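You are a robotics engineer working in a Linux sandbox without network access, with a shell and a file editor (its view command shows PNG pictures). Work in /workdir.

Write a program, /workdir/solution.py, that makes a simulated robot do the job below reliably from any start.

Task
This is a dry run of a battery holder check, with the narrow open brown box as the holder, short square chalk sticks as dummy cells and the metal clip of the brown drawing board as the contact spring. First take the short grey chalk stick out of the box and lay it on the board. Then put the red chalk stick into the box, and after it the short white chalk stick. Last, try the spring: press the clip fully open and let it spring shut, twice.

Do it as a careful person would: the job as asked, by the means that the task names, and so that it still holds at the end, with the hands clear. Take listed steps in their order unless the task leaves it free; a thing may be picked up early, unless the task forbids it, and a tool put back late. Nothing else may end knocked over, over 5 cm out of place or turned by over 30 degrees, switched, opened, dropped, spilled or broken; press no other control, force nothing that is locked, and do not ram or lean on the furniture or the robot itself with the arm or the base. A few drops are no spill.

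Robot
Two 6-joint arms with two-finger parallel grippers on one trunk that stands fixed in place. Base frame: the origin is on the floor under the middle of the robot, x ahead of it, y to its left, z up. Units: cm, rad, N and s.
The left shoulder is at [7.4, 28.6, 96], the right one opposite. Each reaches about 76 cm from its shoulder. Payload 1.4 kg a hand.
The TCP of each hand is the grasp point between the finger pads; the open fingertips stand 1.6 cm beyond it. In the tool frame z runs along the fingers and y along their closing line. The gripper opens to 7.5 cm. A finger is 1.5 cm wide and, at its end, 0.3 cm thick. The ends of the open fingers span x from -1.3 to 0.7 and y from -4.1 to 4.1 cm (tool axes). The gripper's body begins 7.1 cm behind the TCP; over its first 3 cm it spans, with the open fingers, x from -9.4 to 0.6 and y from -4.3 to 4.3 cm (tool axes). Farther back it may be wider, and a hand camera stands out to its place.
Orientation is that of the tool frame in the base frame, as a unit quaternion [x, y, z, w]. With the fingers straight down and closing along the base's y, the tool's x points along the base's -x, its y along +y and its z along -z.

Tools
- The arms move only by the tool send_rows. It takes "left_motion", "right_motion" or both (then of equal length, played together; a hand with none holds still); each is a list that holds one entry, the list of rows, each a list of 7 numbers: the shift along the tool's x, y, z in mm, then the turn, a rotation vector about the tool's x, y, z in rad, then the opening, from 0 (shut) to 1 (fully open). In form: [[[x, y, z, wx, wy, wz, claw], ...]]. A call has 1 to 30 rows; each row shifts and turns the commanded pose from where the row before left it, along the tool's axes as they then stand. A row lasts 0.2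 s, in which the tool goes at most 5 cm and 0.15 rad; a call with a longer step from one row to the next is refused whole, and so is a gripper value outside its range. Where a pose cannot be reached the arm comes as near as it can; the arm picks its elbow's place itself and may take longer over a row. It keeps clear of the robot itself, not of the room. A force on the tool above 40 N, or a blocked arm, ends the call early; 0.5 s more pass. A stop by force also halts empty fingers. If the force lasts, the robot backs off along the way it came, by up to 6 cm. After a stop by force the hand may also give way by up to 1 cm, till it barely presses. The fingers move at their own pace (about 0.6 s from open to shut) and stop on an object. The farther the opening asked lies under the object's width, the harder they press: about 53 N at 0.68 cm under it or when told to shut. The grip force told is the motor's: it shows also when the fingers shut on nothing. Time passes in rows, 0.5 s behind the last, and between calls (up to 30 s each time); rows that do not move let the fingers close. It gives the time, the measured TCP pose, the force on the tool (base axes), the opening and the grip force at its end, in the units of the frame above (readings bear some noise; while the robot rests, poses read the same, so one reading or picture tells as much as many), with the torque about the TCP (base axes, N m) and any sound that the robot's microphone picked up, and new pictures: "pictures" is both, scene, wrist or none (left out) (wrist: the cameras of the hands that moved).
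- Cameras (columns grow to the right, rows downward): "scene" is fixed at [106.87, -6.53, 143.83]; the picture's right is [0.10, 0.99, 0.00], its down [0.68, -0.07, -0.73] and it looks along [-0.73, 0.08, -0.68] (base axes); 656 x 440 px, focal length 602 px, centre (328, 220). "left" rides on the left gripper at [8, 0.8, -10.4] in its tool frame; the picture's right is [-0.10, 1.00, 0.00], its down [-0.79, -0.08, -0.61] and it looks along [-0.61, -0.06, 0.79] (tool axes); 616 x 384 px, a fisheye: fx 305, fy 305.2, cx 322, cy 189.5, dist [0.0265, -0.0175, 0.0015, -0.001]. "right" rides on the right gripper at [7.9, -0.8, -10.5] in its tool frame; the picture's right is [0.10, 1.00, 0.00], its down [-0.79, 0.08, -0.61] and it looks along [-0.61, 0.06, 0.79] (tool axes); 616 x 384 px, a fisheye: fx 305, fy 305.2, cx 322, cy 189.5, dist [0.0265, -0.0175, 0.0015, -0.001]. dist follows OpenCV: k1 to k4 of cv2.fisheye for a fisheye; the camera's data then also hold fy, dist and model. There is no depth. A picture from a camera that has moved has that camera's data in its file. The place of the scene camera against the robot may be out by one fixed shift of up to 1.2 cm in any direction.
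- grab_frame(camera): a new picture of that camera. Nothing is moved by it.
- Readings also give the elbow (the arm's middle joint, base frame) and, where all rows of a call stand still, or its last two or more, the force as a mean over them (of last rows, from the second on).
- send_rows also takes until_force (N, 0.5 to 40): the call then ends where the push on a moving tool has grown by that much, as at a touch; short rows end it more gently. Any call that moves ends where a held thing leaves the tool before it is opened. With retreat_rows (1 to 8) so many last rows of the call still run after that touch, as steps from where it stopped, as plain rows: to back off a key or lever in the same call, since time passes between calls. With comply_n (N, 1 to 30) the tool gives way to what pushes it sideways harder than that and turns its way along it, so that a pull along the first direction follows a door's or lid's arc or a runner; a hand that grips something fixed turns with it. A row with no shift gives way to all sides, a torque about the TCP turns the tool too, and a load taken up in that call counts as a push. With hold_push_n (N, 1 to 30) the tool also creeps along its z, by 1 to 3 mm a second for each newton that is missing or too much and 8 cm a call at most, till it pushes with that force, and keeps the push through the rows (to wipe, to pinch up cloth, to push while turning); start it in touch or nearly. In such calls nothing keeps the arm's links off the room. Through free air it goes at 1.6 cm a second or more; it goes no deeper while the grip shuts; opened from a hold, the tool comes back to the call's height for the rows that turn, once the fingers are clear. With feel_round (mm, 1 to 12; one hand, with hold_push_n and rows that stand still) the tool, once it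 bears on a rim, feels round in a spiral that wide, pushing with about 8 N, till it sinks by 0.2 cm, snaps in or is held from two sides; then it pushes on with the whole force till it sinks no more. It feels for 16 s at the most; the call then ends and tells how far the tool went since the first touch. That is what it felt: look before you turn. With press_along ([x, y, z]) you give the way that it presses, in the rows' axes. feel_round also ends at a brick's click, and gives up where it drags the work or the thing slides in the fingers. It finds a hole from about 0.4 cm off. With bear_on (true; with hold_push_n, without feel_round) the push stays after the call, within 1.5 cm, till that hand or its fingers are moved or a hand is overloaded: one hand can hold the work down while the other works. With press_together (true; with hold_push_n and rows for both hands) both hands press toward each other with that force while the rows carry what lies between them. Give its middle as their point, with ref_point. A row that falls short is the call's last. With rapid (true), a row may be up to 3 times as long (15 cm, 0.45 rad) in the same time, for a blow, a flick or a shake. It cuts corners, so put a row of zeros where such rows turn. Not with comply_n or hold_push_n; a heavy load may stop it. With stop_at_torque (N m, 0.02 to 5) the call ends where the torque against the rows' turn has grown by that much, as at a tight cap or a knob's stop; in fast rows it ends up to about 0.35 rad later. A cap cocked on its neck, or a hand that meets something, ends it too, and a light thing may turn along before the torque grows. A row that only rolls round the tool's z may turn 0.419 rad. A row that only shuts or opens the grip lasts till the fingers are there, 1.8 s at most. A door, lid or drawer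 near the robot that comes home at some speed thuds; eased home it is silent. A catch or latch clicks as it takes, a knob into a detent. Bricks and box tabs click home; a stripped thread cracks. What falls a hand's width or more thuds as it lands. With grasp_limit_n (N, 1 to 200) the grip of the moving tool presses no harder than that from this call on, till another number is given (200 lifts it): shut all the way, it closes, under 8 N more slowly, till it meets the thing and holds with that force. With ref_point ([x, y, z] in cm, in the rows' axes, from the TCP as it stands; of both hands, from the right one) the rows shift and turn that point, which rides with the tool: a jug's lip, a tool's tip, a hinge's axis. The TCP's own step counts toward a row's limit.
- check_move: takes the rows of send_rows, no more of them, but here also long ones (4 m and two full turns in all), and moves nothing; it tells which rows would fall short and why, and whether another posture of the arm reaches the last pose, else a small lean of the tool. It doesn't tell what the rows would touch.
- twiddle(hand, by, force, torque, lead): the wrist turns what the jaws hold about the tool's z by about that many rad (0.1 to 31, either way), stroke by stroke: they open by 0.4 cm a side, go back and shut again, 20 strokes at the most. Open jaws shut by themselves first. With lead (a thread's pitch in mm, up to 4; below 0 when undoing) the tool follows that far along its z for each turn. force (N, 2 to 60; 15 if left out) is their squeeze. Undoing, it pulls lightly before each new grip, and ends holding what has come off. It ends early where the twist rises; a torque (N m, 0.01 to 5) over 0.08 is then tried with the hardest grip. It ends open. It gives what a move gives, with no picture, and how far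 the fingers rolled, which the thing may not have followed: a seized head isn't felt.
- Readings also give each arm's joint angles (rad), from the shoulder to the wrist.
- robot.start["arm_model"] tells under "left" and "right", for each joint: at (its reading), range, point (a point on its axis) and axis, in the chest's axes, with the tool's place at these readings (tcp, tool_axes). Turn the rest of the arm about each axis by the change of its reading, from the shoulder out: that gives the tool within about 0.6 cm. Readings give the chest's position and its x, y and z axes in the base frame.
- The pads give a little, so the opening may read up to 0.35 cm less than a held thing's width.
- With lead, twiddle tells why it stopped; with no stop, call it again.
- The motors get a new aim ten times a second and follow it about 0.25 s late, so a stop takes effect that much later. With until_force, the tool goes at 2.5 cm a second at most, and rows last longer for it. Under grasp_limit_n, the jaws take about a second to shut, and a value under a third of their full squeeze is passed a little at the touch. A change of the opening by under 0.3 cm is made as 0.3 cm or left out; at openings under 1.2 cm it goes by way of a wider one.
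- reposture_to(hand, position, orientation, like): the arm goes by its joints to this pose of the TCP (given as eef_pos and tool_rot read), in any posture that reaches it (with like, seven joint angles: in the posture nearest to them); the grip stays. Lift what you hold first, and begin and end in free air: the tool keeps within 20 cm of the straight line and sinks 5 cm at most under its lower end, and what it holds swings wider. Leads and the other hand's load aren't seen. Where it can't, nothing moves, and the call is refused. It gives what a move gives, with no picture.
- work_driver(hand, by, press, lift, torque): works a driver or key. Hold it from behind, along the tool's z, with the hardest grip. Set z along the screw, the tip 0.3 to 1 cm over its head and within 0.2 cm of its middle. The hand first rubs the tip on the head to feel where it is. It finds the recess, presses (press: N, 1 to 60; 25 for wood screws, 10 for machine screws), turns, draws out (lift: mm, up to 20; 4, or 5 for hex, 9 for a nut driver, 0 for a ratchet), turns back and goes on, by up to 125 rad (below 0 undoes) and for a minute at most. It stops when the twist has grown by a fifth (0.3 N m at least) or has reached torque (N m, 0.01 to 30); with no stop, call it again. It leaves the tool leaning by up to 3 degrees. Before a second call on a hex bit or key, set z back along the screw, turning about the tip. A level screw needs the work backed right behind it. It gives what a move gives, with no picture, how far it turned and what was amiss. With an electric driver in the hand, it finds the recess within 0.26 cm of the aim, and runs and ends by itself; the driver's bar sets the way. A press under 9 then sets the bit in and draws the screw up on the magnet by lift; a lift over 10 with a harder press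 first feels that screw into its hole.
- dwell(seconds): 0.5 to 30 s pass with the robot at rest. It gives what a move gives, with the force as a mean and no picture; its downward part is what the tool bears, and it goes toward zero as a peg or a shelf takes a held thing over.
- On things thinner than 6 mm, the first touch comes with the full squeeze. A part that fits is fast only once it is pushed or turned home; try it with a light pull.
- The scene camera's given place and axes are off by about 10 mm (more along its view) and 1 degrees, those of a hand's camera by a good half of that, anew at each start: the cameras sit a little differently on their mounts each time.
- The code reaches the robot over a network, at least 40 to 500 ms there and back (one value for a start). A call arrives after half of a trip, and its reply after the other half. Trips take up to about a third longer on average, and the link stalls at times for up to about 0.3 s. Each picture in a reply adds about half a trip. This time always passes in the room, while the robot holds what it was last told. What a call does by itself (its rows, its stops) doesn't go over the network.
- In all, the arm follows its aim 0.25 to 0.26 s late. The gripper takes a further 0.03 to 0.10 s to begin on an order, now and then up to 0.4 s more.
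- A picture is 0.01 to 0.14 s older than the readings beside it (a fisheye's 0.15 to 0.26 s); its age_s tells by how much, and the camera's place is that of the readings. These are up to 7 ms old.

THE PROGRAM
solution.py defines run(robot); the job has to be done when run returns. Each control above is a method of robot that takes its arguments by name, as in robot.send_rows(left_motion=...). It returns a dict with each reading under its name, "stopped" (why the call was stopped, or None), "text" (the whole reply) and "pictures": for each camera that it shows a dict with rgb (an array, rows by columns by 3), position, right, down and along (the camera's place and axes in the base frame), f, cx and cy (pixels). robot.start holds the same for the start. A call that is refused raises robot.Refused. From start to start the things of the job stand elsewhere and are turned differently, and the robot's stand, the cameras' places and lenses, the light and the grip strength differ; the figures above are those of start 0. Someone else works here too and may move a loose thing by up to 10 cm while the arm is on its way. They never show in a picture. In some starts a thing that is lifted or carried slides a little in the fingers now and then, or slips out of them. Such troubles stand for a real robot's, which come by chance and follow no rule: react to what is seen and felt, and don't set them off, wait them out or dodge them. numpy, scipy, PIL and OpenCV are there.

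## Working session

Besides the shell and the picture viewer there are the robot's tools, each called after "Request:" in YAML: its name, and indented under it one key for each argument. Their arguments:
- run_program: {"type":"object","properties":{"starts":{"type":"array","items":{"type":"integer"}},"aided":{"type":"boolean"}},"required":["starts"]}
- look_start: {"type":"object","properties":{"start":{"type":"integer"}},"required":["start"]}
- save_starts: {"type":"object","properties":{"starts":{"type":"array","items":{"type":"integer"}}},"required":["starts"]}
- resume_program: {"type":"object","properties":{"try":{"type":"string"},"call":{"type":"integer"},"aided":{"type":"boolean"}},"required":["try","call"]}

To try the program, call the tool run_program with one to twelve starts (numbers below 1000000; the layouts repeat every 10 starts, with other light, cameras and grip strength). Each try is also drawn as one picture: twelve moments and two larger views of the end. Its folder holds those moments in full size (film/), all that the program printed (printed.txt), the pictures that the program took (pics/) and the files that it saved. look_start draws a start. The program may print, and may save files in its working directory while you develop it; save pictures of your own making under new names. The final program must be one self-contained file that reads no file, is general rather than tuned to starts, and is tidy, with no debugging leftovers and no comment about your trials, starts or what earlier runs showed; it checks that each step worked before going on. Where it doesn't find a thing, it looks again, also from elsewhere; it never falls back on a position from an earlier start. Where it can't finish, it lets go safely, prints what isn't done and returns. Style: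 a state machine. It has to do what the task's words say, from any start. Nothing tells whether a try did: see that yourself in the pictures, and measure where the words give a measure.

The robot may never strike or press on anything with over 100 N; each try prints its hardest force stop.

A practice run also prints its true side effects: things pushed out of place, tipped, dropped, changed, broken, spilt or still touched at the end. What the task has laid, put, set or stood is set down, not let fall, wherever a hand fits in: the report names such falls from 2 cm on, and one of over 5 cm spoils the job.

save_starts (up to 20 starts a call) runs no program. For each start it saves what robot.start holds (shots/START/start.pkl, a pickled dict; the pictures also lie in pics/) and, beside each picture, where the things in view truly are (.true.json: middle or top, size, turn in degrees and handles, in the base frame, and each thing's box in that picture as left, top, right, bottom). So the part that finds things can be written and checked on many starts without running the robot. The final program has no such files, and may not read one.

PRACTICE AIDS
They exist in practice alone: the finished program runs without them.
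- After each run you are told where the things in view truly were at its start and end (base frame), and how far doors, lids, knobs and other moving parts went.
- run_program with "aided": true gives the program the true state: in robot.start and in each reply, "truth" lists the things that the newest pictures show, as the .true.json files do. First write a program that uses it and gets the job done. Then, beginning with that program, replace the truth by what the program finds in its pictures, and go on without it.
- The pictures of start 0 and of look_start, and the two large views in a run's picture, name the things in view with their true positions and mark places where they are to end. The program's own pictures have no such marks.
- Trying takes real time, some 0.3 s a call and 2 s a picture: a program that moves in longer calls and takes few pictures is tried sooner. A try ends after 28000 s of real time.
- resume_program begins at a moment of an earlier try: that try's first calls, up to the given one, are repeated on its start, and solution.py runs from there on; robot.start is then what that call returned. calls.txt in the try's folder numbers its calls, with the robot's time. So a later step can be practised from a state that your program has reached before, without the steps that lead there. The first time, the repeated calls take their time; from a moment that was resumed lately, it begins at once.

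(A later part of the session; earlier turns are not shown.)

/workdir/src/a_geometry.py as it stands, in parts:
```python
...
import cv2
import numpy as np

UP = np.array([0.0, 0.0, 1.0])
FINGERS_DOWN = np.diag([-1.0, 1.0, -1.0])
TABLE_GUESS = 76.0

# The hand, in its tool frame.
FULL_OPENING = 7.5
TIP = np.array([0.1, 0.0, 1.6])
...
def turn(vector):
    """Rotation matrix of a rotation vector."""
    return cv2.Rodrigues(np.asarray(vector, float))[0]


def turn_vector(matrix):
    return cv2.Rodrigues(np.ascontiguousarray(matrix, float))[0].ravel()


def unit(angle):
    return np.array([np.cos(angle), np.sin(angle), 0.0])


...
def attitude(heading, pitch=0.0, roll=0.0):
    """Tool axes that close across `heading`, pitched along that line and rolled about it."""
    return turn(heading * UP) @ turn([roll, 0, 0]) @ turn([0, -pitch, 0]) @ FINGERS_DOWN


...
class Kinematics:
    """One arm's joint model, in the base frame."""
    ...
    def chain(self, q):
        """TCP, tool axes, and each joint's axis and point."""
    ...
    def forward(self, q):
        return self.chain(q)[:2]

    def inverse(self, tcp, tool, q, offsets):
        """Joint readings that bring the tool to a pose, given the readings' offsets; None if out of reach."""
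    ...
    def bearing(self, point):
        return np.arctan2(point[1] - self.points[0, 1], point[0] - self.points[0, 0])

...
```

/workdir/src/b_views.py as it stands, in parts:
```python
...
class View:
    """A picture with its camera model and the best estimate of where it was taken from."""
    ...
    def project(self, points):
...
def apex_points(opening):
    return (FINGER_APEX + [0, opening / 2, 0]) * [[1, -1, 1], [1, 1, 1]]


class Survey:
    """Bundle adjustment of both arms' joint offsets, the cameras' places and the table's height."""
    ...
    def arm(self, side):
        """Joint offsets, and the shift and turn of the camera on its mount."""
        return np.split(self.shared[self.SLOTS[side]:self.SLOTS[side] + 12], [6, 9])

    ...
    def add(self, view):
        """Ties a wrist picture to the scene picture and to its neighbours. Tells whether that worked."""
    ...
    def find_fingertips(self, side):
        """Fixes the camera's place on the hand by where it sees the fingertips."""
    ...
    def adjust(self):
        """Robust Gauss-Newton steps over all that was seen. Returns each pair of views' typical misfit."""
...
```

```bash
cd /workdir; cat > src/d_arm.py <<'E'
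# -------------------------------------------------------------------------------------- arms

def quaternion(matrix):
    return Rotation.from_matrix(matrix).as_quat().tolist()


class Arm:
    """One arm, steered by the true pose of the point between its fingertips."""

    FRICTION = np.radians([0.17, 0.8, 0.4, 0.25, 0.2, 0.3])  # how far each joint trails its aim

    def __init__(self, robot, side, survey):
        self.robot, self.side, self.survey = robot, side, survey
        self.kinematics = survey.kinematics[side]
        self.read(robot.start)
        self.aim, self.claw = self.q, FULL_OPENING
        self.own_shift = np.zeros(3)

    def read(self, reply):
        self.reply = reply
        self.q = np.array(reply[f"{self.side}_joint angles"])[self.kinematics.joints]
        self.opening = reply[f"{self.side}_gripper_width"]

    @property
    def offsets(self):
        return self.survey.arm(self.side)[0]

    def pose(self, q=None):
        tcp, tool = self.kinematics.forward((self.q if q is None else q) + self.offsets)
        return tcp + tool @ TIP + self.own_shift, tool

    def solve(self, tip, tool):
        return self.kinematics.inverse(tip - self.own_shift - tool @ TIP, tool, self.q, self.offsets)

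    def path(self, first, last, speed):
        """Joint readings, row by row, that take the fingertips along a straight line."""
        (start, start_tool), (end, end_tool) = self.pose(first), self.pose(last)
        angle = max(np.linalg.norm(turn_vector(end_tool @ start_tool.T)), np.abs(last - first).max() / 2)
        count = int(np.ceil(max(np.linalg.norm(end - start) / (speed * ROW_TIME), angle / 0.1, 1)))
        for share in np.arange(1, count + 1) / count:
            q = first + share * (last - first)
            for _ in range(3):
                tcp, tool, axes, points = self.kinematics.chain(q + self.offsets)
                tip = tcp + tool @ TIP
                error = start + share * (end - start) - tip - self.own_shift
                q = q + np.linalg.pinv(np.cross(axes, tip - points).T) @ error
                q = np.clip(q, self.kinematics.low, self.kinematics.high)
            yield q

    def rows_to(self, aims, opening):
        rows, (at, axes) = [], self.kinematics.forward(self.aim)
        for aim in aims:
            tcp, tool = self.kinematics.forward(aim)
            rows.append([*map(float, np.r_[10 * (tcp - at) @ axes, turn_vector(axes.T @ tool)]), opening / FULL_OPENING])
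            at, axes = tcp, tool
        return rows

    def send(self, aims, opening=None, **options):
        self.claw = self.claw if opening is None else opening
        for i in range(0, len(aims), 30):
            last = i + 30 >= len(aims)
            rows = self.rows_to(aims[i:i + 30], self.claw)
            self.read(self.robot.send_rows(**{f"{self.side}_motion": [rows]}, **(options if last else {})))
            self.aim = aims[i:i + 30][-1]

    def follow(self, *goals, speed=12.0, opening=None, still=1, **options):
        q, lead, aims = self.q, np.clip(self.aim - self.q, -self.FRICTION, self.FRICTION), []
        for goal in goals:
            for step in self.path(q, goal, speed):
                lead = np.clip(lead + 5 * (step - q), -self.FRICTION, self.FRICTION)
                q = step
                aims.append(q + lead)
        self.send(aims + aims[-1:] * still, opening, **options)

    def reposture(self, q):
        tcp, tool = self.kinematics.forward(q)
        like = np.insert(q, 2, 0.0).tolist()
        self.read(self.robot.reposture_to(hand=self.side, position=tcp.tolist(), orientation=quaternion(tool), like=like))
        self.aim = q

    def view(self):
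        view = View(self.reply["pictures"][self.side], self.side, self.q, self.opening)
        view.tied = self.survey.add(view)
        self.own_shift = np.zeros(3)
        self.own_shift = view.tcp + view.tool @ TIP - self.pose()[0]
        return view


E
python - <<'E'
s=open('/workdir/src/a_geometry.py').read()
s=s.replace("import numpy as np\n","import numpy as np\nfrom scipy.spatial.transform import Rotation\n").replace("TABLE_GUESS = 76.0\n","TABLE_GUESS = 76.0\nROW_TIME = 0.2\n")
open('/workdir/src/a_geometry.py','w').write(s)
E
cat > dev/xbase.py <<'E'
import pickle
np.set_printoptions(precision=2,suppress=True,linewidth=200)
LOG=[]; OUT=open('out.txt','w')
def say(*a): print(*a,file=OUT,flush=True)
def thing(r,name,key='centre'):
    for t in r['truth']:
        if t['name']==name and key in t: return t
def note(a,tag,goal=None):
    r=a.reply; s=a.side
    LOG.append(dict(tag=tag,side=s,aim=a.aim.copy(),r=dict(r)))
    tip=a.pose()[0]
    say(f"{tag:8s} t{r['time_s']:.1f} tip",tip,'aim-tip',a.pose(a.aim)[0]-tip,'' if goal is None else 'err %s'%(tip-goal),'lag',np.degrees(a.aim-a.q),'F',r[s+'_force'],'w',a.opening,r[s+'_grasp_force'],r['stopped'] or '')
def lean_pose(a,tip,heading,extra=0.06):
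    b=a.kinematics.bearing(tip)
    for lean in np.arange(0,1.0,0.03):
        tool=turn(lean*unit(b-np.pi/2))@attitude(heading)
        if a.solve(tip,tool) is not None: break
    return turn((lean+(extra if lean else 0))*unit(b-np.pi/2))@attitude(heading)
def go(a,tip,tool,tag,**kw):
    tip=np.array(tip,float)
    if np.isscalar(tool): tool=lean_pose(a,tip,tool)
    q=a.solve(tip,tool); assert q is not None,(tag,tip)
    a.follow(q,**kw); note(a,tag,tip)
def setup(robot):
    K={s:Kinematics(robot.start,s) for s in ('left','right')}
    S=Survey(K,View(robot.start['pictures']['scene']))
    L,R=Arm(robot,'left',S),Arm(robot,'right',S)
    LOG.append(dict(tag='start',r=dict(robot.start)))
    for a,y in ((L,40),(R,-40)):
        go(a,[25,y,97],attitude(0),'park',speed=15)
        a.reposture(a.solve(np.array([25,y,97.]),attitude(0))); note(a,'repost')
    sc=View(robot.grab_frame(camera='scene')['pictures']['scene']); S.scene=sc; S.views=[sc]
    return S,L,R
def calibrate(a,c):
    for d,h in (([-4,0,15],0.3),([0,3,11],1.2),([2,-3,9],-0.5)):
        go(a,c+np.array(d),h,'cal',pictures='wrist',still=2); v=a.view()
    say('tips',a.survey.find_fingertips(a.side),a.survey.table_z,np.degrees(a.offsets))
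E
cat > dev/x3.py <<'E'
def run(robot):
  try:
    S,L,a=setup(robot)
    say(a.reply['text'])
    say(robot.check_move(right_motion=[[[0,0,20,0,0,0,1]]]))
    say(robot.check_move(right_motion=[[[-900,0,20,0,0,0,1]]])['text'])
    calibrate(a,np.array([50,-15,76.]))
    P=np.array([47,-28,76.]); T=attitude(0.1,0.2)
    go(a,P+[0,0,6],T,'hover',pictures='wrist',still=2); a.view()
    for z in (3,1.5,0.7,0,-0.7,-1.5,-2.5,-3.5): go(a,P+[0,0,z],T,'down',opening=0,speed=5,still=2,**({'pictures':'wrist'} if z in (0,-3.5) else {}))
    go(a,P+[0,0,3],T,'up',speed=5,still=2)
    go(a,P+[0,0,-3],T,'until',speed=2.5,still=0,until_force=5)
    say(a.reply['text'])
    a.send([a.aim]*3); note(a,'still')
    a.read(robot.send_rows(right_motion=[[[0,0,-10,0,0,0,0]]*4+[[0]*7]*2])); note(a,'up4')
    a.reposture(a.solve(P+[0,0,6],T)); note(a,'repost')
    go(a,P+[0,0,0.5],T,'down',speed=5,still=2)
    a.send([a.aim]*10,hold_push_n=5); note(a,'push5'); say(a.reply['text'])
    a.send([a.aim]*10,hold_push_n=15); note(a,'push15')
    a.send([a.aim]*3); note(a,'still')
    a.read(robot.send_rows(right_motion=[[[0,0,-10,0,0,0,0]]*6+[[0]*7]*2])); note(a,'up6')
    a.reposture(a.solve(P+[0,0,8],T)); note(a,'repost')
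    c=thing(robot.start,'drawing board clip'); h=np.array(c['handles'][0])
    for d,hd in (([0,0,7],0.1),([0,0,4],0.1),([6,0,3],0.1),([0,-3,3],1.6),([0,3,4],1.6),([0,5,3],1.6),([0,-6,4],-1.2)):
        go(a,h+d,hd,'clip',opening=7.5,pictures='wrist',still=2); a.view()
    pickle.dump([(v.place,v.axes,v.tcp,v.tool) for v in S.views],open('views.pkl','wb'))
  finally:
    pickle.dump(LOG,open('log.pkl','wb'))
E
cat > dev/build.sh <<'E'
#!/bin/bash
cd /workdir; cat src/a_geometry.py <(echo; echo) src/b_views.py <(echo; echo) src/c_things.py src/d_arm.py "$@" > solution.py
E
chmod +x dev/build.sh; dev/build.sh dev/xbase.py dev/x3.py; python -c "import ast;ast.parse(open('solution.py').read())"
```

```text
(no output)
```

Request:
run_program:
  starts: [0]
  aided: true

```text
start 0: the program crashed; ended at 40 s after 20 calls; force stops 0; side effects: none; picture: runs/004_start0/film.png
truly, at the start (base frame, cm): grey pastel stick middle [63.0, -19.0, 76.5], turned 0.0 degrees; drawing board top [49.8, 16.4, 76.4], turned -176.0 degrees; sanguine pastel stick middle [43.8, -15.2, 76.3], turned -47.0 degrees; willow box top [63.0, -19.0, 76.1], turned -90.0 degrees; white pastel stick middle [52.5, -20.3, 76.3], turned 3.0 degrees; drawing board clip middle [50.9, 1.0, 77.4], turned to -0.0 degrees (shut 0.0, open 32.0); drawing board middle [49.9, 15.2, 76.9], turned -176.0 degrees; willow charcoal box middle [63.0, -19.0, 76.9], turned -90.0 degrees
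truly, at the end (base frame, cm): grey pastel stick middle [63.0, -19.0, 76.5], turned 0.0 degrees; drawing board top [49.8, 16.4, 76.4], turned -176.0 degrees; sanguine pastel stick middle [43.8, -15.2, 76.3], turned -47.0 degrees; willow box top [63.0, -19.0, 76.1], turned -90.0 degrees; white pastel stick middle [52.5, -20.3, 76.3], turned 3.0 degrees; drawing board clip middle [50.9, 1.0, 77.4], turned to -0.0 degrees (shut 0.0, open 32.0); willow charcoal box middle [63.0, -19.0, 76.9], turned -90.0 degrees; medium charcoal pencil middle [80.0, -33.6, 76.3], turned -168.0 degrees; soft charcoal pencil middle [84.2, -35.4, 76.3], turned -170.0 degrees; vinyl eraser middle [81.0, -48.0, 76.6], turned 15.0 degrees; white charcoal pencil middle [85.4, -34.4, 76.4], turned -170.0 degrees; sandpaper block middle [72.0, -57.0, 76.4], turned -70.0 degrees; pot sketch middle [85.2, -15.1, 76.0], its own corners [[70.9, -3.9, 76.0], [69.9, -24.9, 76.0], [99.6, -26.2, 76.0], [100.5, -5.3, 76.0]], 100% lying open; drawing board middle [49.9, 15.2, 76.9], turned -176.0 degrees
truly, parts that move: drawing board clip turns from 0 (shut) to 32 (open) degrees: -0 at the start, -0 to -0 on the way, -0 at the end
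Traceback (most recent call last):
  File "solution.py", line 691, in run
    go(a,P+[0,0,3],T,'up',speed=5,still=2)
    ~~^^^^^^^^^^^^^^^^^^^^^^^^^^^^^^^^^^^^
  File "solution.py", line 666, in go
    a.follow(q,**kw); note(a,tag,tip)
    ~~~~~~~~^^^^^^^^
  File "solution.py", line 628, in follow
    self.send(aims + aims[-1:] * still, opening, **options)
    ~~~~~~~~~^^^^^^^^^^^^^^^^^^^^^^^^^^^^^^^^^^^^^^^^^^^^^^
  File "solution.py", line 618, in send
    self.read(self.robot.send_rows(**{f"{self.side}_motion": [rows]}, **(options if last else {})))
              ~~~~~~~~~~~~~~~~~~~~^^^^^^^^^^^^^^^^^^^^^^^^^^^^^^^^^^^^^^^^^^^^^^^^^^^^^^^^^^^^^^^^
Refused: row 1 steps farther than a row can; nothing moved
```

```bash
cd /workdir; cat runs/004_start0/out.txt; cat runs/004_start0/calls.txt | cut -c1-200
```

```text
park     t3.3 tip [24.94 40.   97.17] aim-tip [0.25 0.24 0.24] err [-0.06  0.    0.17] lag [-0.24 -0.6  -0.2  -0.56  0.02 -0.37] F [-0.5, -0.4, -1.8] w 7.49 0.1 
repost   t4.3 tip [25.09 40.   97.15] aim-tip [-0.09  0.   -0.15]  lag [-0.25  0.2   0.2  -0.02 -0.18 -0.07] F [0.7, 0.9, 1.8] w 7.49 0.0 
park     t7.1 tip [ 25.01 -39.98  97.18] aim-tip [-0.14 -0.13 -0.07] err [0.01 0.02 0.18] lag [-0.24 -0.34  0.46 -0.27  0.18 -0.38] F [3.0, -0.9, 1.5] w 7.49 0.1 
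repost   t8.1 tip [ 24.97 -39.94  97.13] aim-tip [ 0.03 -0.06 -0.13]  lag [-0.01  0.29  0.05 -0.14  0.1  -0.08] F [-2.1, 1.7, -0.9] w 7.49 0.0 
time_s: 8.1
left_eef_pos: [25.15, 39.99, 98.74]
left_tool_rot: [0.003, 1.0, 0.003, 0.003]
left_force: [1.0, 1.2, 1.4]
left_wrist_torque: [-0.02, 0.02, -0.01]
left_gripper_width: 7.49
left_grasp_force: 0.0
left_joint angles: [-0.4, -0.068, 0.0, 1.861, 1.342, 1.574, -0.405]
left_elbow: [6.2, 30.1, 122.27]
right_eef_pos: [25.03, -39.91, 98.71]
right_tool_rot: [0.0, 1.0, 0.0, 0.001]
right_force: [-2.1, 1.7, -0.9]
right_wrist_torque: [0.0, 0.0, 0.01]
right_gripper_width: 7.49
right_grasp_force: 0.0
right_joint angles: [-0.401, -0.07, 0.0, 1.864, 1.344, 1.569, -0.4]
right_elbow: [6.2, -30.1, 122.29]
chest position: [0.02, -0.03, 96.01]
chest axes: [[1.0, 0.0, 0.0], [0.0, 1.0, 0.0], [0.0, 0.0, 1.0]]
{'stopped': None, 'text': 'every row is in reach', 'every row is in reach': '', 'truth': [{'name': 'grey pastel stick', 'centre': [63.0, -19.0, 76.5], 'size': [4.7, 0.6, 0.6], 'yaw': 0.0, 'tilt': 0, 'foot_top_z': [76.1, 76.8]}, {'name': 'drawing board', 'top': [49.8, 16.4, 76.4], 'size': [24.4, 31.0], 'yaw': -176.0}, {'name': 'sanguine pastel stick', 'centre': [43.8, -15.2, 76.3], 'size': [6.5, 0.6, 0.6], 'yaw': -47.0, 'tilt': 0, 'foot_top_z': [76.0, 76.6]}, {'name': 'willow box', 'top': [63.0, -19.0, 76.1], 'size': [14.4, 4.4], 'yaw': -90.0}, {'name': 'white pastel stick', 'centre': [52.5, -20.3, 76.3], 'size': [5.6, 0.6, 0.6], 'yaw': 3.0, 'tilt': 0, 'foot_top_z': [76.0, 76.6]}, {'name': 'drawing board clip', 'centre': [50.9, 1.0, 77.4], 'handles': [[51.1, -1.8, 78.8]], 'moves': 'turns', 'axis': [1.0, 0.07, 0.0], 'pivot': [51.0, -0.4, 77.4], 'now': -0.0, 'shut_open': [0.0, 32.0]}, {'name': 'drawing board', 'centre': [49.9, 15.2, 76.9], 'size':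 [25.0, 35.0, 1.8], 'yaw': -176.0, 'tilt': 0, 'foot_top_z': [76.0, 77.8]}], 'pictures': {}}
right hand would fall short: row 1 (row 1: joint 4 at its end (1 is at the shoulder); short by 71.9 cm and 0.0 rad; no clear posture reaches the last pose from here)
cal      t13.2 tip [ 46.03 -14.93  90.92] aim-tip [ 0.12  0.08 -0.36] err [ 0.03  0.07 -0.08] lag [ 0.17  1.   -0.93  0.28  0.41  0.47] F [-6.9, -3.1, -1.6] w 7.49 0.0 
cal      t16.9 tip [ 49.96 -12.06  86.67] aim-tip [-0.15  0.03 -0.46] err [-0.04 -0.06 -0.33] lag [ 0.26  0.41  0.36 -0.17  0.29 -0.46] F [1.5, 1.1, 1.8] w 7.49 0.0 
cal      t22.1 tip [ 51.8  -18.07  84.57] aim-tip [-0.21 -0.07 -0.35] err [-0.2  -0.07 -0.43] lag [-0.11  0.41  0.12  0.24 -0.15  0.32] F [3.3, 1.0, 1.2] w 7.49 0.1 
tips False 76.33534637028173 [-0.06  0.08  0.56 -0.8  -0.02 -0.82]
hover    t25.6 tip [ 47.02 -28.17  82.04] aim-tip [0.05 0.03 0.34] err [ 0.02 -0.17  0.04] lag [ 0.01 -0.81  0.5  -0.37 -0.06 -0.05] F [4.6, 1.2, -1.1] w 7.49 0.1 
down     t28.2 tip [ 46.88 -27.94  78.95] aim-tip [-0.29  0.13 -0.64] err [-0.12  0.06 -0.05] lag [-0.01  0.67  0.49 -0.55 -0.4   0.25] F [0.0, -0.3, 0.9] w 0.0 36.9 
down     t29.9 tip [ 46.91 -28.03  77.42] aim-tip [-0.33 -0.05 -0.61] err [-0.09 -0.03 -0.08] lag [-0.23  0.64  0.47 -0.44 -0.4   0.07] F [0.0, -0.4, 1.3] w 0.0 37.0 
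down     t31.3 tip [ 46.83 -28.09  76.52] aim-tip [-0.28  0.03 -0.5 ] err [-0.17 -0.09 -0.18] lag [-0.    0.8  -0.1   0.15 -0.11  0.14] F [-1.2, 0.2, 2.3] w 0.0 37.1 
down     t32.7 tip [ 46.72 -27.98  76.04] aim-tip [ 0.39  0.02 -0.43] err [-0.28  0.02  0.04] lag [ 0.11  0.84 -0.35 -0.96  0.12 -0.46] F [-5.7, -0.9, 2.2] w 0.0 36.7 
down     t34.2 tip [ 46.75 -28.13  76.04] aim-tip [-0.22  0.02 -1.42] err [-0.25 -0.13  0.74] lag [-0.    1.69  0.8  -2.1  -0.16 -0.24] F [-0.3, 0.3, 6.8] w 0.0 37.1 
down     t35.9 tip [ 46.73 -27.95  76.  ] aim-tip [-0.21  0.06 -2.18] err [-0.27  0.05  1.5 ] lag [ 0.11  2.67  1.11 -3.45  0.04  0.04] F [-2.7, 0.0, 11.7] w 0.0 36.4 
down     t37.6 tip [ 46.71 -28.17  75.96] aim-tip [-0.19 -0.06 -3.14] err [-0.29 -0.17  2.46] lag [ 0.05  3.98  1.34 -4.99  0.23 -0.14] F [-4.4, 0.7, 15.1] w 0.0 37.0 
down     t39.7 tip [ 46.77 -28.03  75.88] aim-tip [-0.28  0.08 -4.06] err [-0.23 -0.03  3.38] lag [ 0.22  5.23  1.6  -6.38  0.23  0.13] F [-6.4, -0.7, 19.9] w 0.0 36.8 
1 3.3 s send_rows
2 4.3 s reposture_to
3 7.1 s send_rows
4 8.1 s reposture_to
5 8.4 s grab_frame
6 8.9 s check_move
7 9.2 s check_move
8 13.2 s send_rows
9 16.9 s send_rows
10 22.1 s send_rows
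11 25.6 s send_rows
12 28.2 s send_rows
13 29.9 s send_rows
14 31.3 s send_rows
15 32.7 s send_rows
16 34.2 s send_rows
17 35.9 s send_rows
18 37.6 s send_rows
19 39.7 s send_rows
```

```bash
cd /workdir; ls runs/004_start0/pics; python - <<'E'
import cv2,numpy as np
P='runs/004_start0/pics/'
im=[cv2.imread(P+f'{i:03d}_right.png') for i in (8,9,10,11,15,19)]
cv2.imwrite('tmp/a.png',np.vstack([np.hstack(im[i:i+2]) for i in (0,2,4)]))
E
```

```text
000_left.json
000_left.png
000_right.json
000_right.png
000_scene.json
000_scene.png
006_scene.json
006_scene.png
009_right.json
009_right.png
010_right.json
010_right.png
012_right.json
012_right.png
014_right.json
014_right.png
019_right.json
019_right.png
024_right.json
024_right.png[ WARN:0@0.008] global loadsave.cpp:275 findDecoder imread_('runs/004_start0/pics/008_right.png'): can't open/read file: check file path/integrity
[ WARN:0@0.023] global loadsave.cpp:275 findDecoder imread_('runs/004_start0/pics/011_right.png'): can't open/read file: check file path/integrity
[ WARN:0@0.023] global loadsave.cpp:275 findDecoder imread_('runs/004_start0/pics/015_right.png'): can't open/read file: check file path/integrity
Traceback (most recent call last):
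  File "<stdin>", line 4, in <module>
ValueError: all the input arrays must have same number of dimensions, but the array at index 0 has 1 dimension(s) and the array at index 1 has 3 dimension(s)
```

View /workdir/tmp/a.png

```text
The path /workdir/tmp/a.png does not exist. Please provide a valid path.
```

```bash
cd /workdir; cat > dev/sheet.py <<'E'
import cv2,numpy as np,sys,glob
# sheet.py run pattern first last [cols] [scale]
run,pat=sys.argv[1:3]; a,b=int(sys.argv[3]),int(sys.argv[4]); cols=int(sys.argv[5]) if len(sys.argv)>5 else 2; sc=float(sys.argv[6]) if len(sys.argv)>6 else 1
F=[f for f in sorted(glob.glob(f'runs/{run}/pics/*{pat}*.png')) if a<=int(f.split('/')[-1][:3])<=b]
im=[]
for f in F:
    i=cv2.resize(cv2.imread(f),(int(616*sc),int(384*sc)),interpolation=cv2.INTER_AREA); cv2.putText(i,f.split('/')[-1][:-4],(5,15),0,0.5,(255,255,0),1); im.append(i)
while len(im)%cols: im.append(im[0]*0)
cv2.imwrite('tmp/a.png',np.vstack([np.hstack(im[i:i+cols]) for i in range(0,len(im),cols)])); print(len(F))
E
python dev/sheet.py 004_start0 right 1 99
```

```text
6
```

View /workdir/tmp/a.png

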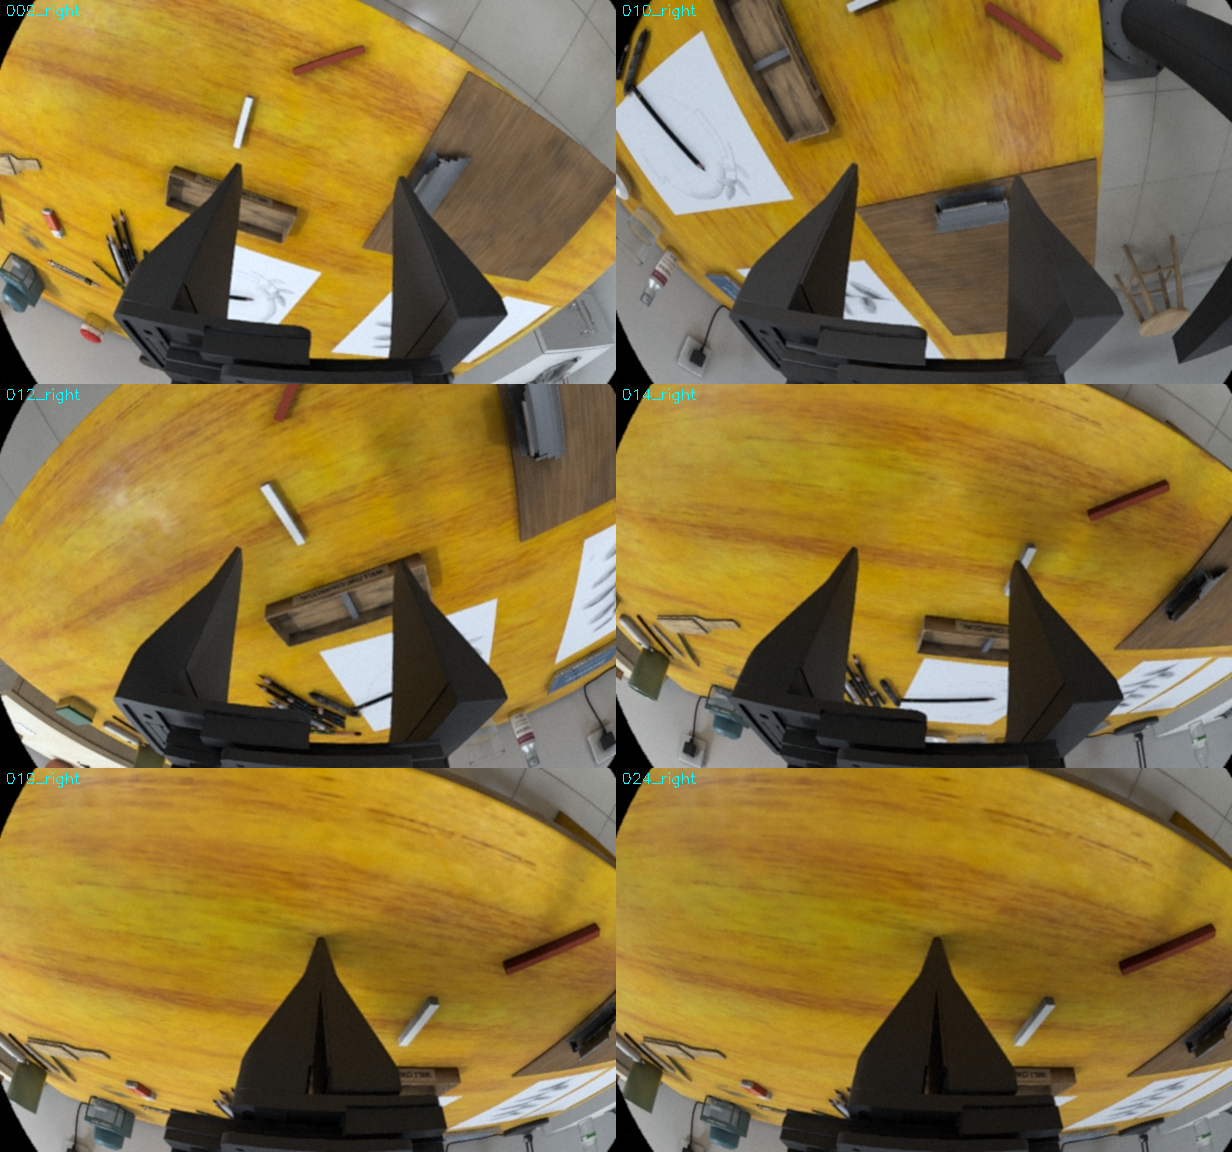

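```bash
cd /workdir; python - <<'E'
s=open('src/d_arm.py').read()
s=s.replace('''        self.claw = self.claw if opening is None else opening
''','''        self.claw = self.claw if opening is None else opening
        aims = list(self.eased(aims))
''').replace('''    def send(self''','''    def eased(self, aims):
        """The aims, with more put between those that lie too far apart for one row."""
        for first, last in zip([self.aim] + aims, aims):
            (start, start_tool), (end, end_tool) = self.kinematics.forward(first), self.kinematics.forward(last)
            size = max(np.linalg.norm(end - start) / 4.0, np.linalg.norm(turn_vector(end_tool @ start_tool.T)) / 0.135)
            yield from np.linspace(first, last, int(size) + 2)[1:]

    def send(self''')
s=s.replace('''        view.tied = self.survey.add(view)
''','''        view.tied = self.survey.add(view)
        if self.side not in self.survey.fingertips:
            self.survey.find_fingertips(self.side)
''')
open('src/d_arm.py','w').write(s)
s=open('dev/x3.py').read()
s=s.replace("for z in (3,1.5,0.7,0,-0.7,-1.5,-2.5,-3.5)","say(S.fingertips.keys(),S.table_z)\n    for z in (3,0.7,-0.7)").replace("    say(a.reply['text'])\n    say(robot.check_move(right_motion=[[[0,0,20,0,0,0,1]]]))\n    say(robot.check_move(right_motion=[[[-900,0,20,0,0,0,1]]])['text'])\n","")
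open('dev/x3.py','w').write(s)
E
dev/build.sh dev/xbase.py dev/x3.py
```

```text
(no output)
```

Request:
run_program:
  starts: [0]
  aided: true

```text
start 0: the program ran to its end; ended at 79 s after 31 calls; force stops 0; side effects: none; picture: runs/005_start0/film.png
truly, at the start (base frame, cm): grey pastel stick middle [63.0, -19.0, 76.5], turned 0.0 degrees; drawing board top [49.8, 16.4, 76.4], turned -176.0 degrees; sanguine pastel stick middle [43.8, -15.2, 76.3], turned -47.0 degrees; willow box top [63.0, -19.0, 76.1], turned -90.0 degrees; white pastel stick middle [52.5, -20.3, 76.3], turned 3.0 degrees; drawing board clip middle [50.9, 1.0, 77.4], turned to -0.0 degrees (shut 0.0, open 32.0); drawing board middle [49.9, 15.2, 76.9], turned -176.0 degrees; willow charcoal box middle [63.0, -19.0, 76.9], turned -90.0 degrees
truly, at the end (base frame, cm): grey pastel stick middle [63.0, -19.0, 76.5], turned 0.0 degrees; drawing board top [49.8, 16.4, 76.4], turned -176.0 degrees; sanguine pastel stick middle [43.8, -15.2, 76.3], turned -47.0 degrees; willow box top [63.0, -19.0, 76.1], turned -90.0 degrees; white pastel stick middle [52.5, -20.3, 76.3], turned 3.0 degrees; drawing board clip middle [50.9, 1.0, 77.4], turned to -0.0 degrees (shut 0.0, open 32.0); willow charcoal box middle [63.0, -19.0, 76.9], turned -90.0 degrees; drawing board middle [49.9, 15.2, 76.9], turned -176.0 degrees; pot sketch middle [85.2, -15.1, 76.0], its own corners [[70.9, -3.9, 76.0], [69.9, -24.9, 76.0], [99.6, -26.2, 76.0], [100.5, -5.3, 76.0]], 100% lying open; medium charcoal pencil middle [84.2, -18.6, 76.4], turned 107.0 degrees; paper blending stump middle [83.6, -27.9, 76.6], turned 17.0 degrees; finished leaf study middle [81.5, 19.5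, 76.0], its own corners [[66.1, 29.2, 76.0], [67.2, 8.2, 76.0], [96.9, 9.8, 76.2], [95.8, 30.7, 76.0]], 100% lying open; medium charcoal pencil middle [85.0, -31.7, 76.3], turned -168.0 degrees; soft charcoal pencil middle [87.3, -30.4, 76.3], turned -168.0 degrees; medium charcoal pencil middle [86.8, -32.9, 76.3], turned 12.0 degrees; white charcoal pencil middle [85.4, -34.4, 76.4], turned -170.0 degrees
truly, parts that move: drawing board clip turns from 0 (shut) to 32 (open) degrees: -0 at the start, -0 to -0 on the way, -0 at the end
```

```bash
cd /workdir; grep -v "^left\|^chest" runs/005_start0/out.txt | tail -n +5
```

```text
cal      t12.6 tip [ 46.07 -14.92  90.98] aim-tip [ 0.08  0.07 -0.43] err [ 0.07  0.08 -0.02] lag [ 0.17  0.6  -0.07 -0.29  0.41  0.47] F [-6.7, -1.8, -2.3] w 7.49 0.0 
cal      t15.9 tip [ 50.   -12.11  86.92] aim-tip [-0.23  0.21 -0.74] err [ 0.   -0.11 -0.08] lag [ 0.24  0.69  0.39 -0.3  -0.33 -0.31] F [0.3, -0.1, 2.4] w 7.49 0.0 
cal      t21.4 tip [ 51.95 -18.06  84.82] aim-tip [-0.04 -0.15  0.64] err [-0.05 -0.06 -0.18] lag [-0.15 -1.11  0.56  0.08  0.11  0.34] F [6.2, 1.7, 0.4] w 7.49 0.1 
tips False 78.54065005565809 [ 3.78 -4.02  4.48 -0.49  0.75 -2.98]
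hover    t24.9 tip [ 46.94 -28.11  82.08] aim-tip [ 0.13 -0.1   0.3 ] err [-0.06 -0.11  0.08] lag [-0.03 -0.78  0.57 -0.65  0.22 -0.1 ] F [8.0, 0.3, -1.9] w 7.49 0.0 
dict_keys(['right']) 76.33758716722708
down     t27.8 tip [ 46.89 -28.01  78.92] aim-tip [ 0.24  0.1  -0.31] err [-0.11 -0.01 -0.08] lag [ 0.23  0.69 -0.41 -0.41  0.39  0.59] F [-1.6, -0.5, 0.4] w 0.0 36.9 
down     t29.7 tip [ 47.   -27.98  77.43] aim-tip [-0.45  0.04 -1.42] err [-0.    0.02  0.73] lag [ 0.11  1.38  1.32 -2.08  0.16  0.42] F [0.5, -1.1, 6.7] w 0.0 37.5 
down     t31.5 tip [ 46.95 -28.11  77.39] aim-tip [-0.42  0.01 -2.77] err [-0.05 -0.11  2.09] lag [ 0.    3.09  1.9  -4.42  0.03  0.42] F [0.5, -0.5, 12.7] w 0.0 37.3 
up       t33.3 tip [ 46.95 -28.02  78.8 ] aim-tip [0.44 0.12 0.9 ] err [-0.05 -0.02 -0.2 ] lag [ 0.23 -1.54  0.39 -0.54  0.27  0.31] F [1.1, -0.4, -2.2] w 0.0 36.7 
until    t35.1 tip [ 47.14 -28.    78.71] aim-tip [-0.66  0.06 -6.39] err [ 0.14 -0.    5.71] lag [  0.11   7.49   3.7  -10.29   0.04   0.31] F [-0.6, 0.0, -0.1] w 0.0 37.7 stopped in row 1 (right hand): the force on the tool changed by as much as was asked; the commanded pose now lies on the row's line, as far along as the tool got
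time_s: 35.1
right_eef_pos: [51.07, -30.05, 78.95]
right_tool_rot: [0.019, 0.994, 0.01, 0.103]
right_force: [-0.6, 0.0, -0.1]
right_wrist_torque: [0.01, -0.01, 0.0]
right_gripper_width: 0.0
right_grasp_force: 37.7
right_joint angles: [-0.01, 0.829, 0.0, 1.408, 0.696, 1.552, 0.028]
right_elbow: [27.5, -30.2, 113.8]
right joints allow a turn about the tool's z of: [2.094, -2.094]
stopped in row 1 (right hand): the force on the tool changed by as much as was asked; the commanded pose now lies on the row's line, as far along as the tool got
still    t36.5 tip [ 47.14 -28.    78.71] aim-tip [-0.66  0.06 -6.39]  lag [  0.11   7.49   3.7  -10.29   0.04   0.31] F [-0.1, -0.7, -0.1] w 0.0 37.4 
up4      t38.5 tip [ 46.13 -28.05  81.87] aim-tip [ 0.35  0.1  -9.55]  lag [  0.11  12.3    3.59 -15.33   0.04   0.31] F [4.9, -1.3, -1.1] w 0.0 37.3 
repost   t39.5 tip [ 47.08 -28.    82.5 ] aim-tip [-0.09  0.   -0.5 ]  lag [-0.06  0.88 -0.25  0.06 -0.16  0.01] F [-7.2, -0.1, 1.0] w 0.0 37.1 
down     t42.2 tip [ 46.98 -28.17  77.4 ] aim-tip [-0.43  0.1  -1.6 ] err [-0.02 -0.17  0.9 ] lag [ 0.    2.01  0.64 -1.58 -0.36  0.05] F [0.1, -0.3, 7.8] w 0.0 37.2 
push5    t45.0 tip [ 46.98 -28.17  77.4 ] aim-tip [-0.43  0.1  -1.6 ]  lag [ 0.    2.01  0.64 -1.58 -0.36  0.05] F [0.6, 0.3, 7.8] w 0.0 37.3 
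time_s: 45.0
right_eef_pos: [50.94, -30.13, 77.57]
right_tool_rot: [0.019, 0.994, 0.011, 0.106]
right_force: [0.6, 0.3, 7.8]
right_mean force: [-0.15, 0.13, 8.06]
right_wrist_torque: [-0.06, 0.08, 0.0]
right_gripper_width: 0.0
right_grasp_force: 37.3
right_joint angles: [-0.014, 0.846, 0.0, 1.438, 0.646, 1.552, 0.028]
right_elbow: [27.8, -30.3, 113.5]
right joints allow a turn about the tool's z of: [2.094, -2.094]
push15   t47.8 tip [ 47.03 -28.17  77.32] aim-tip [-0.48  0.1  -1.51]  lag [ 0.    1.38  1.56 -2.38 -0.36  0.05] F [-6.9, -0.2, 14.6] w 0.0 36.8 
still    t49.2 tip [ 47.03 -28.17  77.32] aim-tip [-0.48  0.1  -1.51]  lag [ 0.    1.38  1.56 -2.38 -0.36  0.05] F [-8.3, 0.1, 15.3] w 0.0 37.3 
up6      t51.7 tip [ 45.71 -28.22  78.69] aim-tip [ 0.84  0.15 -2.88]  lag [ 0.    4.88 -0.96 -3.99 -0.36  0.05] F [3.4, 0.9, -1.8] w 0.0 37.2 
repost   t52.8 tip [ 46.77 -28.1   83.42] aim-tip [0.22 0.1  0.58]  lag [ 0.06 -0.54 -0.5   0.42 -0.16  0.01] F [-0.7, -0.9, -2.1] w 0.0 36.5 
clip     t56.4 tip [51.16 -1.75 85.76] aim-tip [ 0.02  0.12 -0.43] err [ 0.06  0.05 -0.04] lag [ 0.18  0.55 -0.06 -0.33  0.31  0.4 ] F [-6.6, -3.0, -0.9] w 7.49 0.1 
clip     t58.6 tip [51.1  -1.86 82.81] aim-tip [-0.29  0.02 -0.92] err [-0.   -0.06  0.01] lag [ 0.31  0.89  0.25 -0.2   0.48  0.37] F [0.3, -0.9, 2.4] w 7.49 0.1 
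clip     t61.0 tip [56.96 -2.11 81.41] aim-tip [-0.01 -0.05 -0.6 ] err [-0.14 -0.31 -0.39] lag [ 0.02  0.68 -0.03 -0.28  0.17 -0.11] F [-5.7, -2.2, 0.9] w 7.49 0.0 
clip     t66.1 tip [51.05 -5.02 81.59] aim-tip [-0.06  0.23  0.71] err [-0.05 -0.22 -0.21] lag [ 0.36 -0.73 -0.17  0.47  0.3  -0.05] F [7.5, 3.3, -0.3] w 7.49 0.2 
clip     t68.5 tip [51.2   1.35 82.99] aim-tip [-0.09  0.   -0.68] err [0.1  0.15 0.19] lag [ 0.14  0.65  0.27 -0.52  0.3   0.27] F [2.3, -0.2, 1.8] w 7.49 0.0 
clip     t70.4 tip [50.71  3.07 81.41] aim-tip [0.38 0.28 0.96] err [-0.39 -0.13 -0.39] lag [ 0.07 -0.93  0.02 -0.66  0.41  0.42] F [1.7, 1.8, -1.3] w 7.49 0.1 
clip     t78.8 tip [51.2  -7.85 82.44] aim-tip [-0.14 -0.05 -0.12] err [ 0.1  -0.05 -0.36] lag [-0.09  0.5  -0.64  0.85 -0.24  0.54] F [0.5, 0.8, 0.6] w 7.49 0.1 
```

```bash
cd /workdir; cat > dev/t12.py <<'E'
import pickle,sys
exec(open('src/a_geometry.py').read()+open('src/b_views.py').read())
np.set_printoptions(precision=2,suppress=True,linewidth=200)
import json,glob
run=sys.argv[1]
log=pickle.load(open(f'runs/{run}/log.pkl','rb')); st=log[0]['r']
f=sorted(glob.glob(f'runs/{run}/pics/*scene.png'))[1]
sc=dict(st['pictures']['scene']); sc['rgb']=cv2.imread(f)[...,::-1].copy()
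K={s:Kinematics(st,s) for s in ('left','right')}; S=Survey(K,View(sc))
for l in log[1:]:
    r=l['r']
    if 'right' not in r['pictures']: continue
    v=View(r['pictures']['right'],'right',np.array(r['right_joint angles'])[K['right'].joints],r['right_gripper_width'])
    ok=S.add(v)
    if 'right' not in S.fingertips: S.find_fingertips('right')
    mis=S.adjust()
    print(l['tag'],ok,len(S.fingertips),[(S.views.index(k[1]),len(m[2]),round(mis[k],2)) for k,m in S.matches.items() if k[0] is v],np.round(S.table_z,2),np.degrees(S.arm('right')[0]),S.arm('right')[1],'own',v.own[:3],np.degrees(v.own[3:]),'scene',S.scene.own[:3],np.degrees(S.scene.own[3:]), r['pictures']['right']['age_s'])
E
python dev/t12.py 004_start0; python dev/t12.py 005_start0; python dev/sheet.py 005_start0 right 1 99 3 0.7
```

```text
cal True 1 [(0, 153, np.float64(0.37))] 75.37 [ 1.53 -0.61 -0.43  1.63  4.72 -7.11] [-1.24 -0.45  2.01] own [0.   0.   0.01] [-0.02 -0.    0.05] scene [-0.12 -0.95 -1.15] [-0.04  0.05 -0.85] 0.211
cal True 1 [(0, 50, np.float64(0.51)), (1, 54, np.float64(0.62))] 75.27 [ 0.63 -2.58  5.87 -3.4   1.61 -8.99] [-1.28  0.42  1.78] own [-0.08 -0.72 -0.07] [-0.36 -0.56  0.18] scene [-2.9  -0.5  -3.99] [-0.    0.11 -0.93] 0.204
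cal True 1 [(0, 98, np.float64(0.32)), (2, 33, np.float64(0.49)), (1, 88, np.float64(0.42))] 79.78 [ 3.57 -8.95  8.18  1.04  0.97 -3.38] [-1.23  0.59  1.68] own [-0.05  0.48  0.24] [0.22 0.16 0.45] scene [-8.04 -2.65 -1.52] [-0.02  0.04 -4.08] 0.187
hover True 1 [(0, 114, np.float64(0.33)), (2, 21, np.float64(0.45)), (1, 114, np.float64(0.39))] 76.8 [ 2.79 -8.32 10.57 -1.58  0.87 -5.26] [-1.11  0.64  1.68] own [-0.11  0.28  0.46] [-0.34 -0.17  0.39] scene [-4.1  -1.62 -0.51] [-0.03  0.05 -2.81] 0.205
down True 1 [(0, 113, np.float64(0.31)), (4, 98, np.float64(0.33)), (2, 25, np.float64(0.52))] 76.38 [ 2.81 -8.38 11.22 -2.14  0.89 -5.26] [-1.09  0.65  1.68] own [-0.03  0.1   0.1 ] [-0.19 -0.18  0.14] scene [-3.66 -1.58 -0.41] [-0.03  0.05 -2.83] 0.196
down True 1 [(0, 114, np.float64(0.28)), (4, 98, np.float64(0.28)), (2, 24, np.float64(0.49))] 76.19 [ 2.83 -8.37 11.39 -2.33  0.9  -5.31] [-1.08  0.66  1.68] own [-0.    0.08  0.15] [-0.22 -0.24  0.21] scene [-3.41 -1.51 -0.33] [-0.03  0.05 -2.81] 0.211
cal True 1 [(0, 153, np.float64(0.39))] 75.42 [ 1.62 -0.57 -0.42  1.55  4.98 -7.49] [-1.27 -0.46  1.97] own [0.   0.   0.01] [-0.02 -0.    0.05] scene [-0.16 -1.04 -1.13] [ 0.    0.02 -0.84] 0.193
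cal True 1 [(0, 53, np.float64(0.49)), (1, 52, np.float64(0.67))] 73.79 [ -0.32  -0.23   4.39  -4.2    2.04 -11.38] [-1.25  0.35  1.76] own [-0.12 -0.74 -0.02] [-0.2  -0.58  0.12] scene [-1.2   0.03 -4.66] [0.02 0.1  0.18] 0.188
cal True 1 [(0, 87, np.float64(0.36)), (2, 29, np.float64(0.48)), (1, 86, np.float64(0.51))] 78.54 [ 3.78 -4.02  4.48 -0.48  0.75 -2.98] [-1.26  0.72  1.62] own [0.05 0.44 0.22] [0.1  0.11 0.52] scene [-8.85 -2.68 -5.14] [-0.01  0.   -4.97] 0.184
hover True 1 [(0, 63, np.float64(0.4)), (1, 73, np.float64(0.5))] 76.34 [ 3.06 -8.7  13.21 -3.95  0.57 -4.87] [-1.13  0.76  1.61] own [-0.11  0.37  0.34] [-0.29  0.01  0.17] scene [-5.09 -2.07 -1.73] [-0.01 -0.01 -3.46] 0.191
clip True 1 [(0, 52, np.float64(0.35)), (3, 63, np.float64(0.41)), (2, 30, np.float64(0.52))] 76.6 [ 2.2  -7.22 10.16 -1.85  0.42 -6.67] [-1.02  0.79  1.62] own [-0.03 -0.2  -0.35] [-0.7  -0.16  0.37] scene [-4.36 -1.65 -1.12] [-0.02 -0.01 -2.58] 0.205
clip True 1 [(0, 51, np.float64(0.32)), (5, 61, np.float64(0.35)), (3, 60, np.float64(0.47))] 76.63 [ 1.96 -6.62  9.23 -1.34  0.4  -7.15] [-0.98  0.79  1.62] own [ 0.04 -0.09 -0.25] [-0.42 -0.09  0.29] scene [-4.24 -1.6  -1.13] [-0.02 -0.01 -2.39] 0.205
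clip True 1 [(0, 34, np.float64(0.46)), (6, 41, np.float64(0.41)), (5, 48, np.float64(0.33))] 75.94 [ 1.67 -4.95  7.9  -1.45  0.28 -7.75] [-0.91  0.81  1.59] own [-0.27 -0.24 -0.28] [-0.75 -0.22  0.39] scene [-3.49 -1.4  -1.5 ] [-0.03 -0.01 -2.17] 0.204
clip False 1 [] 75.94 [ 1.67 -4.95  7.9  -1.45  0.28 -7.75] [-0.91  0.81  1.59] own [0. 0. 0.] [0. 0. 0.] scene [-3.49 -1.4  -1.5 ] [-0.03 -0.01 -2.17] 0.212
clip True 1 [(8, 24, np.float64(0.32))] 75.94 [ 1.64 -4.91  7.84 -1.46  0.27 -7.8 ] [-0.91  0.81  1.58] own [ 0.05  0.02 -0.03] [-0.17  0.02  0.02] scene [-3.47 -1.4  -1.52] [-0.03 -0.01 -2.15] 0.214
clip True 1 [(9, 22, np.float64(0.32))] 75.96 [ 1.6  -4.85  7.68 -1.36  0.25 -7.87] [-0.91  0.81  1.58] own [0.04 0.03 0.01] [-0.25 -0.14  0.04] scene [-3.44 -1.39 -1.49] [-0.03 -0.01 -2.11] 0.209
clip False 1 [] 75.96 [ 1.6  -4.85  7.68 -1.36  0.25 -7.87] [-0.91  0.81  1.58] own [0. 0. 0.] [0. 0. 0.] scene [-3.44 -1.39 -1.49] [-0.03 -0.01 -2.11] 0.214
11
```

View /workdir/tmp/a.png

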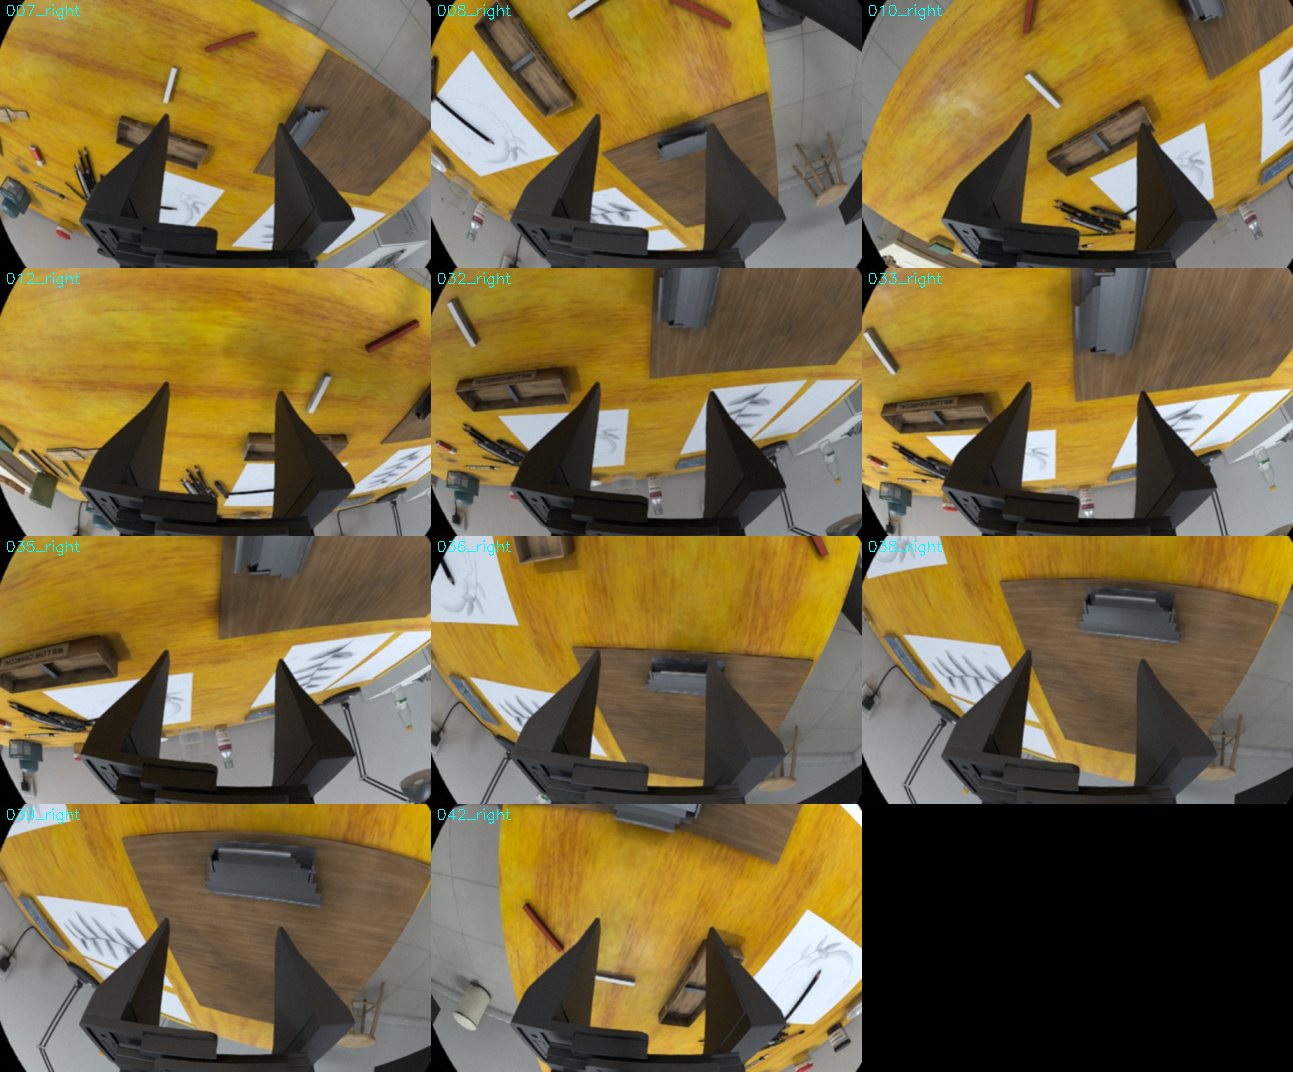

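```bash
cd /workdir; cat >> dev/t12.py <<'E'
v,px=S.fingertips['right']; print(px, v.project(v.tcp+apex_points(v.opening)@v.tool.T))
E
python dev/t12.py 005_start0 | tail -3; python - <<'E'
import cv2,numpy as np
im=[cv2.resize(cv2.imread(f'/workdir/runs/005_start0/pics/{i:03d}_right.png')[110:230,190:450],None,fx=4,fy=4,interpolation=cv2.INTER_NEAREST) for i in (7,12)]
cv2.imwrite('/workdir/tmp/a.png',np.vstack(im))
E
```

```text
[[237.17 163.5 ]
 [430.14 140.5 ]] [[238.63 158.69]
 [425.93 147.28]]
```

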